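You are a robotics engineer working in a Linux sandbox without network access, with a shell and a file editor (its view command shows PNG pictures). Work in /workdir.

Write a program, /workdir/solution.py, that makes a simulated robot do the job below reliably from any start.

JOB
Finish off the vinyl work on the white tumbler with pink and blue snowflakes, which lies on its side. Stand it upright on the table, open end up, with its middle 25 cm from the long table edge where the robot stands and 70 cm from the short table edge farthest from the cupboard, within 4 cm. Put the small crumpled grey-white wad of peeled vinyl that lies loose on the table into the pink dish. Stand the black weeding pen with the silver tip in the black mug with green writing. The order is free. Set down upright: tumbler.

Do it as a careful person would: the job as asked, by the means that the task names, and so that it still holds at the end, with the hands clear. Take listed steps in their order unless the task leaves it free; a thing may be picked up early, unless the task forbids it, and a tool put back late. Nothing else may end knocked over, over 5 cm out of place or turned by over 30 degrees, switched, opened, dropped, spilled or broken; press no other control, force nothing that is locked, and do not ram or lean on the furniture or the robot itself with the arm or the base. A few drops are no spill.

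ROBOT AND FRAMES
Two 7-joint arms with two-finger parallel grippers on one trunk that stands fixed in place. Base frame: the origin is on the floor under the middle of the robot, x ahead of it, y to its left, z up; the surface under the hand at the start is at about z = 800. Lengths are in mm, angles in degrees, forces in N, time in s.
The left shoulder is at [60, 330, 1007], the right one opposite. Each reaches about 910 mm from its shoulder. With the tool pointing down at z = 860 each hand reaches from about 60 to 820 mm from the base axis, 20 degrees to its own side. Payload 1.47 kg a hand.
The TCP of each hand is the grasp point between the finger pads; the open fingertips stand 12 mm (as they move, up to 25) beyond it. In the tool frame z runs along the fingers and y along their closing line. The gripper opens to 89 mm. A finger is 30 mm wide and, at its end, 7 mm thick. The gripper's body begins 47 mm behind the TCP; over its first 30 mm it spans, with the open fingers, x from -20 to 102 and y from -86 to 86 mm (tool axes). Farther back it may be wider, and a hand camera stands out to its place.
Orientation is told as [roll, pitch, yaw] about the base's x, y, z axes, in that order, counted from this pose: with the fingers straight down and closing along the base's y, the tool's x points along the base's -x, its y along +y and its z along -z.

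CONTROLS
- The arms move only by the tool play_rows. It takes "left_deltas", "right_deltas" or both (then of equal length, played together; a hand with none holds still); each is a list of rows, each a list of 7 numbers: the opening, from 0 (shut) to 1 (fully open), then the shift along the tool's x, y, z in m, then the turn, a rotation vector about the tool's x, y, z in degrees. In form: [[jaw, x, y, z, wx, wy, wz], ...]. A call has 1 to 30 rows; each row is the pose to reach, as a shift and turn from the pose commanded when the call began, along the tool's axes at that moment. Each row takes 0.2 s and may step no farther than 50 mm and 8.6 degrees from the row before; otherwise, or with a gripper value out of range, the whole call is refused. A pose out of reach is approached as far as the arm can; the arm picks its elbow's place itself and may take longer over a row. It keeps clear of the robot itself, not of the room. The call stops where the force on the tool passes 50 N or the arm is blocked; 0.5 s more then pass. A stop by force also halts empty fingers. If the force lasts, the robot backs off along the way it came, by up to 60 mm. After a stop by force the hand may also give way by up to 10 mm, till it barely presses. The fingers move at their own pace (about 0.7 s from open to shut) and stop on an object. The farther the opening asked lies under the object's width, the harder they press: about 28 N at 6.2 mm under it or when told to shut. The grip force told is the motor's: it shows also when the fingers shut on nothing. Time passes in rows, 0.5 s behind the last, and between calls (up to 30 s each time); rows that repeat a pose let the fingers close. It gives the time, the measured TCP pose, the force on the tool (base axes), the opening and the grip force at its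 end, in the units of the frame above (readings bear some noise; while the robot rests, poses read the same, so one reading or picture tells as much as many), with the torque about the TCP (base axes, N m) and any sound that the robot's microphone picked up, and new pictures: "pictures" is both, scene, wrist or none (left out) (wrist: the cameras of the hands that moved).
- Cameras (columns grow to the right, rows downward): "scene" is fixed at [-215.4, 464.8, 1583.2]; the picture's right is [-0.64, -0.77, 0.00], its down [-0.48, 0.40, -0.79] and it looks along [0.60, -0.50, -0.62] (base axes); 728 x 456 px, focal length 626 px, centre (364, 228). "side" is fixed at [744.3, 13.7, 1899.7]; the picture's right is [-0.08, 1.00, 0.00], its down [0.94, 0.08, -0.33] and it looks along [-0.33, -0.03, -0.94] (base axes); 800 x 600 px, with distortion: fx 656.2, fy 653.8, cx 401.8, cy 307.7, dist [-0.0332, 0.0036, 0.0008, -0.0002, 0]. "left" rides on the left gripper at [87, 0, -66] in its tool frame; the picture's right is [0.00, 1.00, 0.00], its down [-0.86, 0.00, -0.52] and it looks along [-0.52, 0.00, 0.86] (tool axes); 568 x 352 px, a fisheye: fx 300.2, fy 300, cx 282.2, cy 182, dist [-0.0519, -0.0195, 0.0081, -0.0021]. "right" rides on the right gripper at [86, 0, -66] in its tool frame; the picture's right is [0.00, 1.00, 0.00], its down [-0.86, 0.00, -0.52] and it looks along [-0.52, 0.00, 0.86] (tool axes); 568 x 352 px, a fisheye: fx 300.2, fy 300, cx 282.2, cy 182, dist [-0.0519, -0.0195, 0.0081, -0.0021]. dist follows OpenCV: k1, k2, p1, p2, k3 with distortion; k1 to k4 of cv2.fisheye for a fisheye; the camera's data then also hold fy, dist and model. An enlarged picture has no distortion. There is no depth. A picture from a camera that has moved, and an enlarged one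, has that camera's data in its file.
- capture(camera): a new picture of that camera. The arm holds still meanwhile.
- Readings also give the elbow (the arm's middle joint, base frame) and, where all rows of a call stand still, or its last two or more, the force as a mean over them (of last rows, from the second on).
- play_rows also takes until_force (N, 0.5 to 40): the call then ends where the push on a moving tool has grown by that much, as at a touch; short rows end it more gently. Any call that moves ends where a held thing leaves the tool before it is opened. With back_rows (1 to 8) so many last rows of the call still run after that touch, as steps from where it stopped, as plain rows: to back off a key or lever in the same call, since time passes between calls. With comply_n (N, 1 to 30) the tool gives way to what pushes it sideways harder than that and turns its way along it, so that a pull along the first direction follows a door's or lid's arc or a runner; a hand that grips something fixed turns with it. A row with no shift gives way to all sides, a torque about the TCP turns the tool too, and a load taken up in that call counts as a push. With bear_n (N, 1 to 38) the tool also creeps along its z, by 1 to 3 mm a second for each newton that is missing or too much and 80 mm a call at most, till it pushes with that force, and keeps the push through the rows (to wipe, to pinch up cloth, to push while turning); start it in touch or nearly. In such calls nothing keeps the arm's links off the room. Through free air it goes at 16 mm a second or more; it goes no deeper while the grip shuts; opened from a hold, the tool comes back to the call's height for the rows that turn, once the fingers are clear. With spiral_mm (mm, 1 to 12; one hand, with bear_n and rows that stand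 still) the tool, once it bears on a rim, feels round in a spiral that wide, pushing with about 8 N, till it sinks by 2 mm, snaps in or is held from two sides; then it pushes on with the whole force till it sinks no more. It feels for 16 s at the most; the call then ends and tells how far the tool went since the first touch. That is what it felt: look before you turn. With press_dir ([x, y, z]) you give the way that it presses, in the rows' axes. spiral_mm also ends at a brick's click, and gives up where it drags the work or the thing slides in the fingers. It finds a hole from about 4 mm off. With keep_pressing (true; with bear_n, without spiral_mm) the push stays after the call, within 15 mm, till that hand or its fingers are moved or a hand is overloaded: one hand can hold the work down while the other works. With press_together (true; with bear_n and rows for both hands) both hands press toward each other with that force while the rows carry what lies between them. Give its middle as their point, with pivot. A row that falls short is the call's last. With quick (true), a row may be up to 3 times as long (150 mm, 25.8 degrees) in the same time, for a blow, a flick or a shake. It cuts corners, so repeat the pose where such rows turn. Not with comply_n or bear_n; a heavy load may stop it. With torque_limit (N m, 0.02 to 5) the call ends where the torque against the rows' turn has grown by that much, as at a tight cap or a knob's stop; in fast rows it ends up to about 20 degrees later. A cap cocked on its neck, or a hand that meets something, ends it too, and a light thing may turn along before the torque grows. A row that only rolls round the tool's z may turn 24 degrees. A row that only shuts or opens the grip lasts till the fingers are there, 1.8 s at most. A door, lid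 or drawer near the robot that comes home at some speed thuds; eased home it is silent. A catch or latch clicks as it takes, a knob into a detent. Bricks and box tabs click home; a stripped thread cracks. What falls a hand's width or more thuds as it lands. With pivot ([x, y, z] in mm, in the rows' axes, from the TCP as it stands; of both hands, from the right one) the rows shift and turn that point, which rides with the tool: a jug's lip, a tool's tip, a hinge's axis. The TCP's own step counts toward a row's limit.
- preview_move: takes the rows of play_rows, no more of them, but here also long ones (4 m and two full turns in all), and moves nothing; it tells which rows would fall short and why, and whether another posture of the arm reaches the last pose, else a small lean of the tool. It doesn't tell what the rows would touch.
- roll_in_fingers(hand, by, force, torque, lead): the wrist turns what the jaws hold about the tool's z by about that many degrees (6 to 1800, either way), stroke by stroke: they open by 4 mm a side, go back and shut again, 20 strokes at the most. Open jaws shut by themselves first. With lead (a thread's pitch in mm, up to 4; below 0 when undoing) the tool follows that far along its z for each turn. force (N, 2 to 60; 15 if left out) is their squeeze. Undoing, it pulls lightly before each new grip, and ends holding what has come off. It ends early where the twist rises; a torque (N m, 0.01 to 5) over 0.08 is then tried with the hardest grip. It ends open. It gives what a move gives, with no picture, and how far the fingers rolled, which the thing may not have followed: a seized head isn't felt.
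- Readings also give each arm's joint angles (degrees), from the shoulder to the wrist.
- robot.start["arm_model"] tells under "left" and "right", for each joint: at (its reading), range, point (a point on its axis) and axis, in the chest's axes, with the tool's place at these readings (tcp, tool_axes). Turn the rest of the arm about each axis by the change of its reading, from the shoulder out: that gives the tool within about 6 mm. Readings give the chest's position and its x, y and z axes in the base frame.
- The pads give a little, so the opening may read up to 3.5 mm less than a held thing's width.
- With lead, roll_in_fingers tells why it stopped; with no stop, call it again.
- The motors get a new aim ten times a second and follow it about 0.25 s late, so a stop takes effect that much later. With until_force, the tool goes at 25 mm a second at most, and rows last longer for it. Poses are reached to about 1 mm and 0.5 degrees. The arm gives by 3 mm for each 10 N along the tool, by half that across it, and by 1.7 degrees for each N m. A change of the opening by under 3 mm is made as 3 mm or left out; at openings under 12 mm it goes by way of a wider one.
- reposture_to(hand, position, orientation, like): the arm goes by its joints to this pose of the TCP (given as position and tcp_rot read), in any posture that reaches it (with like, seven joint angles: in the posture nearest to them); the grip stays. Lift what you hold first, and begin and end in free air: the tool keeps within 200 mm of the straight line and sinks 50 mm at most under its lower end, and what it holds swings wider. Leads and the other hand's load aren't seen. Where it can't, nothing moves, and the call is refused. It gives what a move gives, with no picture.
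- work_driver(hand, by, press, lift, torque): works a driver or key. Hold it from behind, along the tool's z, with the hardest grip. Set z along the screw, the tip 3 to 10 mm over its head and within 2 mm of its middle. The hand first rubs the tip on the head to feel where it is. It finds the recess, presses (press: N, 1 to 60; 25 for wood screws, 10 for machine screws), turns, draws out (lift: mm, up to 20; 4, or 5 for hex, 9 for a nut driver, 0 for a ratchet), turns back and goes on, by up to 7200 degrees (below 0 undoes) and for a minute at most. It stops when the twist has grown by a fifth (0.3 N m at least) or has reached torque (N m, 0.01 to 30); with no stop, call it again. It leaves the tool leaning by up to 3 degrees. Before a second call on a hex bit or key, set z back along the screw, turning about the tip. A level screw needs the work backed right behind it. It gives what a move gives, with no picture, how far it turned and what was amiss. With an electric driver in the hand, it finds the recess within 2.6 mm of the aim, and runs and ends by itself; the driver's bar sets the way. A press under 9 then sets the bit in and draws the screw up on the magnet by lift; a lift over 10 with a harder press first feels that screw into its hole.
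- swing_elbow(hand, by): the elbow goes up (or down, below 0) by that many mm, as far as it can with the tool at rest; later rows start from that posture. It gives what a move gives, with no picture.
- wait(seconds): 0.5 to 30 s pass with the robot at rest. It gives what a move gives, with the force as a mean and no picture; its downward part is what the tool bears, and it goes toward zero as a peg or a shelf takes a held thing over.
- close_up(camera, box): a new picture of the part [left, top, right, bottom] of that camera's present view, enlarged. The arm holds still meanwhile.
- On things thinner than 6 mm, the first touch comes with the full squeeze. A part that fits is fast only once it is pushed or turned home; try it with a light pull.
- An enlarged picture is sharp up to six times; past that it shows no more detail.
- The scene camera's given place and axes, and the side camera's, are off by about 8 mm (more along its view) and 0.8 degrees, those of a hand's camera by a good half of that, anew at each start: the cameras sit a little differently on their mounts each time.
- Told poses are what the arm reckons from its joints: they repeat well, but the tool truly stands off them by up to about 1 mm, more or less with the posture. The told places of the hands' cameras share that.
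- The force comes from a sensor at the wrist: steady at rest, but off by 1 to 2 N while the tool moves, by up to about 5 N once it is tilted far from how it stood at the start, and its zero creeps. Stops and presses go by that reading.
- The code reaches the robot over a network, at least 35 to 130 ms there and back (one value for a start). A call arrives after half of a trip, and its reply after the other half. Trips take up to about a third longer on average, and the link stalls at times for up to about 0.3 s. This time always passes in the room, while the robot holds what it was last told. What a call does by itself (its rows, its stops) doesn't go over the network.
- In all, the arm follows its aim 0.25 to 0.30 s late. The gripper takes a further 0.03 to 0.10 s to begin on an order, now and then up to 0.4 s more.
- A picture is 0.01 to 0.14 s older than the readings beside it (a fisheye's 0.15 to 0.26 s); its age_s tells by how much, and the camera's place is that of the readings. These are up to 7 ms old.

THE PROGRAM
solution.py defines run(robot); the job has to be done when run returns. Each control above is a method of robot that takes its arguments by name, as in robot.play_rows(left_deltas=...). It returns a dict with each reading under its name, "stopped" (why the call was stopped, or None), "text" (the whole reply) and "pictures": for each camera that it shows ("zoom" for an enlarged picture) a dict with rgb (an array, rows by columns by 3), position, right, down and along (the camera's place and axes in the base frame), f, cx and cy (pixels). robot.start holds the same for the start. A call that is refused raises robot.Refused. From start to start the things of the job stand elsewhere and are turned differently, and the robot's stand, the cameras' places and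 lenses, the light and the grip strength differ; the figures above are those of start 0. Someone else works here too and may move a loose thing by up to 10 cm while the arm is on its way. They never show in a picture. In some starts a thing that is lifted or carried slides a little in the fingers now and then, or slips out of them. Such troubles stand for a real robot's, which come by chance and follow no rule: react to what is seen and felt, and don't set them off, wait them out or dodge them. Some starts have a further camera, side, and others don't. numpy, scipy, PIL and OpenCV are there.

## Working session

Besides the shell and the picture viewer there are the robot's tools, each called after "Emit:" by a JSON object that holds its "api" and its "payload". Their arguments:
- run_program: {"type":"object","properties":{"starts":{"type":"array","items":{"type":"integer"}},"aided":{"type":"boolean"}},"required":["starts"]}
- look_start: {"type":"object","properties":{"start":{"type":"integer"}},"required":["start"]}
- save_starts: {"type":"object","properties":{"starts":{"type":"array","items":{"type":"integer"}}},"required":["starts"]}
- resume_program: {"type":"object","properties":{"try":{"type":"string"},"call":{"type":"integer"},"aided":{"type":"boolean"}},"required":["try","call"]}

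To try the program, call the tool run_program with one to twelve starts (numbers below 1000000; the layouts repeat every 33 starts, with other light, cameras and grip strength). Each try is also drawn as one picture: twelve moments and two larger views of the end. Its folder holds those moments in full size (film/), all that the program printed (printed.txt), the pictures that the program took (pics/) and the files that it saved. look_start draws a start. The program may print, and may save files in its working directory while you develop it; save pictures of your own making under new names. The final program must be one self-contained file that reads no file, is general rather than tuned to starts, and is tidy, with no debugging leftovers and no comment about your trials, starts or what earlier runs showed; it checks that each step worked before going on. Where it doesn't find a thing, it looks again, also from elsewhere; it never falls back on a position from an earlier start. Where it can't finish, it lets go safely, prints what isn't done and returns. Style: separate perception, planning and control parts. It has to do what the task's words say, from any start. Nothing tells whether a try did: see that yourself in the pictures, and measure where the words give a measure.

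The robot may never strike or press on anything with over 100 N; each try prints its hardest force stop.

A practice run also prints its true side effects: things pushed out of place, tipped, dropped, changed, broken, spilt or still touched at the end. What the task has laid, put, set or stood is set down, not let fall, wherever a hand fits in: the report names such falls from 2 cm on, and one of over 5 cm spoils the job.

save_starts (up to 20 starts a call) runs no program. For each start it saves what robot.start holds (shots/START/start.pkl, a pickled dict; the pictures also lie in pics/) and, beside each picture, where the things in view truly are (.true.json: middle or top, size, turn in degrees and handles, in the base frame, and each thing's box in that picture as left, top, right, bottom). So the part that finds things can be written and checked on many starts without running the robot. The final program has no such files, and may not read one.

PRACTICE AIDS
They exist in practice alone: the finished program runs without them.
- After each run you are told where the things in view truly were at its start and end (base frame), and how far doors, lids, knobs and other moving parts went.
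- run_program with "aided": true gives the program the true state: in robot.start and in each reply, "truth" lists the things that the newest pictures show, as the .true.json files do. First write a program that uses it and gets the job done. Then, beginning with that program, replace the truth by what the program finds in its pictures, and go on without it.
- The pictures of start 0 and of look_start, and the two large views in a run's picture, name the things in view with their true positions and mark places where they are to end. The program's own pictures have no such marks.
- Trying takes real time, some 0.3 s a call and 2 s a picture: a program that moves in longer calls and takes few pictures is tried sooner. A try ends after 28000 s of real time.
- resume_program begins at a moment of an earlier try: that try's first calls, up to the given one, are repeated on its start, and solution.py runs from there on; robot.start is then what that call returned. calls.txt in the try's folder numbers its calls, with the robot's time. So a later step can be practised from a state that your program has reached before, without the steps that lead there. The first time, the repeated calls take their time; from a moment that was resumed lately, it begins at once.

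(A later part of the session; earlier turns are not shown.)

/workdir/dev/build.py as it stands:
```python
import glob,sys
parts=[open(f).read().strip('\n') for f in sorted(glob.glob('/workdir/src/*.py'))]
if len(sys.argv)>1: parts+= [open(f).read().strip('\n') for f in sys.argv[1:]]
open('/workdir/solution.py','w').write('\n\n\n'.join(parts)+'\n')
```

Emit:
{"api": "run_program", "payload": {"starts": [201,204,224], "aided": true}}

```text
start 201: the program ran to its end; ended at 293 s after 208 calls; force stops 0; side effects: none; picture: runs/055_start201/film.png
truly, at the start (base frame, mm): snowflake tumbler middle [638.0, 163.0, 837.0], turned -112.0 degrees; craft table top [630.0, 150.0, 800.0], turned -90.0 degrees; vinyl wad middle [302.0, -59.0, 806.0], turned -76.0 degrees; scrap dish middle [402.0, 85.0, 815.0], turned 40.0 degrees; weeding pen middle [248.0, 9.0, 807.0], turned -90.0 degrees; steel mug middle [370.0, -220.0, 844.0], turned -149.0 degrees; vinyl wad middle [413.0, 95.0, 811.0], turned 40.0 degrees; vinyl overhang middle [542.0, 201.0, 836.0], its own corners [[538.0, 202.0, 800.0], [538.0, 202.0, 800.0], [546.0, 199.0, 800.0], [546.0, 199.0, 800.0]], 39% lying open; weeding pen button middle [315.0, 10.0, 806.0], slid to -0.0 (shut 0.0, open 5.0); resin ball middle [502.0, 479.0, 823.0], turned -90.0 degrees
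truly, at the end (base frame, mm): snowflake tumbler middle [638.0, 163.0, 837.0], turned -112.0 degrees; craft table top [630.0, 150.0, 800.0], turned -90.0 degrees; vinyl wad middle [302.0, -59.0, 806.0], turned -76.0 degrees; scrap dish middle [402.0, 85.0, 815.0], turned 40.0 degrees; weeding pen middle [396.0, -262.0, 876.0], turned -165.0 degrees; steel mug middle [372.0, -223.0, 844.0], turned -149.0 degrees; epoxy cup middle [485.0, 650.0, 831.0], turned -90.0 degrees; resin ball middle [502.0, 479.0, 823.0], turned -90.0 degrees; weeding pen button middle [402.0, -274.0, 942.0], slid to -0.0 (shut 0.0, open 5.0); microfibre cloth middle [543.0, -608.0, 803.0], its own corners [[466.0, -533.0, 803.0], [470.0, -680.0, 805.0], [617.0, -680.0, 804.0], [613.0, -533.0, 803.0]], 100% lying open; eye bolt middle [550.0, 484.0, 808.0], turned 100.0 degrees; paint brush middle [545.0, -480.0, 804.0], turned -2.0 degrees; vinyl squeegee middle [490.0, -401.0, 805.0], turned -82.0 degrees; epoxy brush middle [465.0, 840.0, 804.0], turned -87.0 degrees; heat gun switch middle [639.0, 735.0, 857.0], turned to -12.0 degrees (shut -12.0, open 12.0); resin ball middle [620.0, 473.0, 826.0], turned -90.0 degrees
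truly, parts that move: weeding pen button slides from 0 (shut) to 5 (open) mm: -0 at the start, -0 to -0 on the way, -0 at the end; UV lamp key slides from 0 (shut) to 2 (open) mm: -0 at the start, -0 to -0 on the way, -0 at the end; heat gun switch turns from -12 (shut) to 12 (open) degrees: -12 at the start, -12 to -12 on the way, -12 at the end; kitchen scale tare button slides from 0 (shut) to 2 (open) mm: -0 at the start, -0 to -0 on the way, -0 at the end
Done: stand the weeding pen in the black mug

start 204: the program ran to its end; ended at 276 s after 196 calls; force stops 0; side effects: none; picture: runs/055_start204/film.png
truly, at the start (base frame, mm): snowflake tumbler middle [638.0, 113.0, 837.0], turned -112.0 degrees; craft table top [630.0, 100.0, 800.0], turned -90.0 degrees; vinyl wad middle [287.0, 208.0, 806.0], turned 67.0 degrees; scrap dish middle [446.0, 4.0, 815.0], turned -14.0 degrees; weeding pen middle [248.0, -41.0, 807.0], turned -90.0 degrees; steel mug middle [242.0, -362.0, 844.0], turned -164.0 degrees; weeding pen button middle [315.0, -40.0, 806.0], slid to -0.0 (shut 0.0, open 5.0); vinyl wad middle [460.0, 1.0, 811.0], turned -14.0 degrees; vinyl overhang middle [542.0, 151.0, 836.0], its own corners [[537.0, 152.0, 800.0], [538.0, 152.0, 800.0], [546.0, 149.0, 800.0], [546.0, 149.0, 800.0]], 39% lying open; tumbler cradle middle [545.0, -320.0, 821.0], turned -90.0 degrees; resin ball middle [502.0, 429.0, 823.0], turned -90.0 degrees
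truly, at the end (base frame, mm): snowflake tumbler middle [638.0, 113.0, 837.0], turned -112.0 degrees; craft table top [630.0, 100.0, 800.0], turned -90.0 degrees; vinyl wad middle [287.0, 208.0, 806.0], turned 67.0 degrees; scrap dish middle [446.0, 4.0, 815.0], turned -14.0 degrees; weeding pen middle [231.0, -404.0, 876.0], turned 179.0 degrees; steel mug middle [242.0, -363.0, 844.0], turned -164.0 degrees; weeding pen button middle [226.0, -416.0, 942.0], slid to -0.0 (shut 0.0, open 5.0); epoxy cup middle [485.0, 600.0, 831.0], turned -90.0 degrees; resin ball middle [502.0, 429.0, 823.0], turned -90.0 degrees; paint brush middle [545.0, -530.0, 804.0], turned -2.0 degrees; microfibre cloth middle [543.0, -658.0, 803.0], its own corners [[466.0, -583.0, 803.0], [470.0, -730.0, 805.0], [617.0, -730.0, 804.0], [613.0, -583.0, 803.0]], 100% lying open; vinyl squeegee middle [490.0, -451.0, 805.0], turned -82.0 degrees; epoxy brush middle [465.0, 790.0, 804.0], turned -87.0 degrees; heat gun switch middle [639.0, 685.0, 857.0], turned to -12.0 degrees (shut -12.0, open 12.0); eye bolt middle [550.0, 434.0, 808.0], turned 100.0 degrees; heat gun middle [613.0, 685.0, 827.0], turned -90.0 degrees
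truly, parts that move: weeding pen button slides from 0 (shut) to 5 (open) mm: -0 at the start, -0 to -0 on the way, -0 at the end; UV lamp key slides from 0 (shut) to 2 (open) mm: -0 at the start, -0 to -0 on the way, -0 at the end; heat gun switch turns from -12 (shut) to 12 (open) degrees: -12 at the start, -12 to -12 on the way, -12 at the end; kitchen scale tare button slides from 0 (shut) to 2 (open) mm: -0 at the start, -0 to -0 on the way, -0 at the end
Done: stand the weeding pen in the black mug

start 224: the program ran to its end; ended at 282 s after 198 calls; force stops 0; side effects: none; picture: runs/055_start224/film.png
truly, at the start (base frame, mm): snowflake tumbler middle [638.0, 163.0, 837.0], turned -112.0 degrees; craft table top [630.0, 150.0, 800.0], turned -90.0 degrees; vinyl wad middle [309.0, -84.0, 806.0], turned 150.0 degrees; scrap dish middle [388.0, 96.0, 815.0], turned -2.0 degrees; weeding pen middle [248.0, 9.0, 807.0], turned -90.0 degrees; steel mug middle [298.0, -232.0, 844.0], turned -165.0 degrees; vinyl wad middle [403.0, 96.0, 811.0], turned -2.0 degrees; vinyl overhang middle [542.0, 201.0, 836.0], its own corners [[538.0, 202.0, 800.0], [538.0, 202.0, 800.0], [546.0, 199.0, 800.0], [546.0, 199.0, 800.0]], 39% lying open; tumbler cradle middle [545.0, -270.0, 821.0], turned -90.0 degrees
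truly, at the end (base frame, mm): snowflake tumbler middle [638.0, 163.0, 837.0], turned -112.0 degrees; craft table top [630.0, 150.0, 800.0], turned -90.0 degrees; vinyl wad middle [309.0, -84.0, 806.0], turned 150.0 degrees; scrap dish middle [388.0, 96.0, 815.0], turned -2.0 degrees; weeding pen middle [309.0, -285.0, 875.0], turned -59.0 degrees; steel mug middle [299.0, -238.0, 844.0], turned -166.0 degrees; epoxy cup middle [485.0, 650.0, 831.0], turned -90.0 degrees; weeding pen button middle [314.0, -294.0, 942.0], slid to -0.0 (shut 0.0, open 5.0); resin ball middle [502.0, 479.0, 823.0], turned -90.0 degrees; microfibre cloth middle [543.0, -608.0, 803.0], its own corners [[466.0, -533.0, 803.0], [470.0, -680.0, 805.0], [617.0, -680.0, 804.0], [613.0, -533.0, 803.0]], 100% lying open; eye bolt middle [550.0, 484.0, 808.0], turned 100.0 degrees; paint brush middle [545.0, -480.0, 804.0], turned -2.0 degrees; vinyl squeegee middle [490.0, -401.0, 805.0], turned -82.0 degrees; epoxy brush middle [465.0, 840.0, 804.0], turned -87.0 degrees; resin ball middle [620.0, 473.0, 826.0], turned -90.0 degrees; heat gun middle [613.0, 735.0, 827.0], turned -90.0 degrees
truly, parts that move: weeding pen button slides from 0 (shut) to 5 (open) mm: -0 at the start, -0 to -0 on the way, -0 at the end; UV lamp key slides from 0 (shut) to 2 (open) mm: -0 at the start, -0 to -0 on the way, -0 at the end; heat gun switch turns from -12 (shut) to 12 (open) degrees: -12 at the start, -12 to -12 on the way, -12 at the end; kitchen scale tare button slides from 0 (shut) to 2 (open) mm: -0 at the start, -0 to -0 on the way, -0 at the end
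Setback: the pen is no longer where it was
Done: stand the weeding pen in the black mug
```

```bash
cd /workdir; python3 dev/build.py; for s in 201 204 224; do echo "## $s"; awk '/===== pen/,0' runs/055_start$s/trace.txt | grep -E 'CHOSEN|SETBACK|take|confirm|is_in_place pen|preview|left the tool|pen_end' | sed -E 's/ bler\[[^]]*\][-0-9\/]*//; s/ wad\[[^]]*\][-0-9\/]*//g; s/ dish\[[^]]*\][-0-9\/]*//; s/ mug\[[^]]*\][-0-9\/]*//' | cut -c1-100; done; awk '/pen_end_error/,0' runs/055_start224/trace.txt | sed -E 's/ bler\[[^]]*\][-0-9\/]*//; s/ wad\[[^]]*\][-0-9\/]*//g; s/ dish\[[^]]*\][-0-9\/]*//' | cut -c1-130 | head -24; grep find_mug runs/055_start224/trace.txt
```

```text
## 201
CHOSEN reach 114 zx 0.57 True
VIEW 18 left take pen[248,9,807]-90/90
confirm pen -> [-0. -2.  0.]  
is_in_place pen -> False  11.4s
CHOSEN reach 36 zx 0.57 True
VIEW 25 left take pen[456,-77,807]-92/90
confirm pen -> [ 0.1  3.  -0. ]  
is_in_place pen -> False  10.0s
CHOSEN reach 107 zx -0.10 False
VIEW 32 right take pen[497,-45,807]-32/90
confirm pen -> [-0.8  0.5  0. ]  
pen_end_error -> 0.5  
is_in_place pen -> True  7.1s
## 204
CHOSEN reach 22 zx 0.57 True
VIEW 18 right take pen[248,-41,807]-90/90
confirm pen -> [-0.  -0.5  0. ]  
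is_in_place pen -> False  6.4s
CHOSEN reach 114 zx 0.57 True
VIEW 25 right take pen[297,-37,807]-151/90
confirm pen -> [-0.9 -0.5  0. ]  
is_in_place pen -> False  9.6s
CHOSEN reach 107 zx -0.10 False
VIEW 32 right take pen[295,-37,807]-150/90
confirm pen -> [-0.4 -0.2  0. ]  
pen_end_error -> -6.5  
is_in_place pen -> True  6.8s
## 224
CHOSEN reach 22 zx -0.57 True
VIEW 18 left take pen[248,9,807]-90/90
confirm pen -> [-0.  -1.5  0. ]  
is_in_place pen -> False  11.4s
CHOSEN reach 34 zx -0.57 True
VIEW 25 left take pen[547,-61,805]156/90
SETBACK Setback('the pen is no longer where it was')
is_in_place pen -> False  13.1s
CHOSEN reach 107 zx -0.10 False
VIEW 34 right take pen[547,-61,805]156/90
confirm pen -> [ 1.8 -0.8 -0. ]  
pen_end_error -> 2.5  
is_in_place pen -> True  7.0s
pen_end_error -> 2.5  
  # 177 246.3 play r 28 [313.3, -255.8, 1032.1] F [-1.7, 2.2, -2.3] w 15.1 28.5 
     IN pen [-39.2  -0.3  25.9] tilt 168 z 923.0
  # 178 247.3 play r 2 [304.5, -265.8, 1035.0] F [-1.9, 2.4, -2.3] w 15.1 27.9 
     IN pen [-39.1   0.2  26.6] tilt 170 z 925.0
carry_to_place -> Put P[ 304.4 -265.9  923.8] x-75 z-75 t74 o32.0  9.1s
  # 179 251.9 play r 13 [304.9, -265.7, 937.6] F [-2.0, 2.1, -2.2] w 15.1 27.9 
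     IN pen [-39.8  -0.2  26.7] tilt 171 z 828.0
  # 180 256.5 play r 21 [304.9, -265.7, 920.3] F [-2.1, 2.1, -1.8] w 15.1 28.7 stopped in row 20 (right hand): the force on the to
     IN pen [-39.5  -0.2  26.6] tilt 171 z 811.0
lower_to_touch right P[ 304.4 -265.9  923.8] x-75 z-75 t74 -> -3.55  8.9s
  # 181 257.7 play r 3 [305.4, -270.5, 921.4] F [-1.8, 2.5, -2.2] w 15.1 28.1 
     IN pen [-39.6   0.4  26.7] tilt 171 z 812.0
  # 182 259.1 play r 3 [305.4, -270.3, 921.3] F [-1.9, 2.2, -2.2] w 18.0 0.1 
  # 183 260.3 play r 3 [305.4, -270.3, 921.3] F [-1.8, 2.4, -2.4] w 21.1 0.0 
  # 184 261.7 play r 3 [305.4, -270.3, 921.3] F [-1.9, 2.2, -2.2] w 31.9 0.1 
  # 185 264.5 play r 11 [294.0, -228.2, 1023.7] F [-1.8, 2.0, -2.3] w 31.9 0.1 
  # 187 266.2 play r 4 [294.4, -227.6, 1131.7] F [-2.0, 2.3, -1.9] w 31.9 0.1 
  # 188 269.4 repo r 0 [386.1, -223.4, 1110.6] F [-0.1, 0.2, 0.1] w 31.9 0.0 
  # 190 272.0 play r 6 [308.4, -248.9, 1062.5] F [-0.4, 0.4, -0.2] w 31.9 0.1 
  # 191 273.6 play r 3 [307.9, -249.5, 1062.7] F [-0.2, 0.4, -0.1] w 88.8 0.1 
VIEW 36 right check/pen/is_in_place pen[309,-285,875]-59/171 mug[299,-238,844]-166/0
VIEW 37 right check/pen/is_in_place/zoom
mug_is_unmoved -> True  
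find_mug -> Mug[ 302.  -250.   800.2] h88.0  3.8s
find_mug -> Mug[ 300.5 -251.5  800.2] h88.0  
find_mug -> Mug[ 301.  -251.   800.2] h88.0  
find_mug -> Mug[ 300.5 -251.5  800.2] h88.0  
```

```bash
cd /workdir; python3 dev/build.py; python3 dev/lint.py; cp solution.py final_v4.py; diff <(cat final_v3.py) solution.py | grep -c '^[<>]'; grep -nE "open\(|pickle|truth|import " solution.py; ls runs | sed 's/.*start//' | sort -n | uniq | awk '$1>=400' | tr '\n' ' '
```

```text
attrs never read set()
long [] trailing [] blank3 0
90
7:import itertools
8:from dataclasses import dataclass, field
10:import cv2
11:import numpy as np
12:from scipy import ndimage
13:from scipy.optimize import least_squares
14:from scipy.spatial.transform import Rotation
1067:def foot_is_open(view, tumbler):
1966:    def ease_open(self, side, opening):
2194:                is_open = foot_is_open(close, tumbler)
2454:        self.hands.ease_open(self.side, put.opening)
2500:        self.hands.ease_open(self.side, self.grasp.opening)
```

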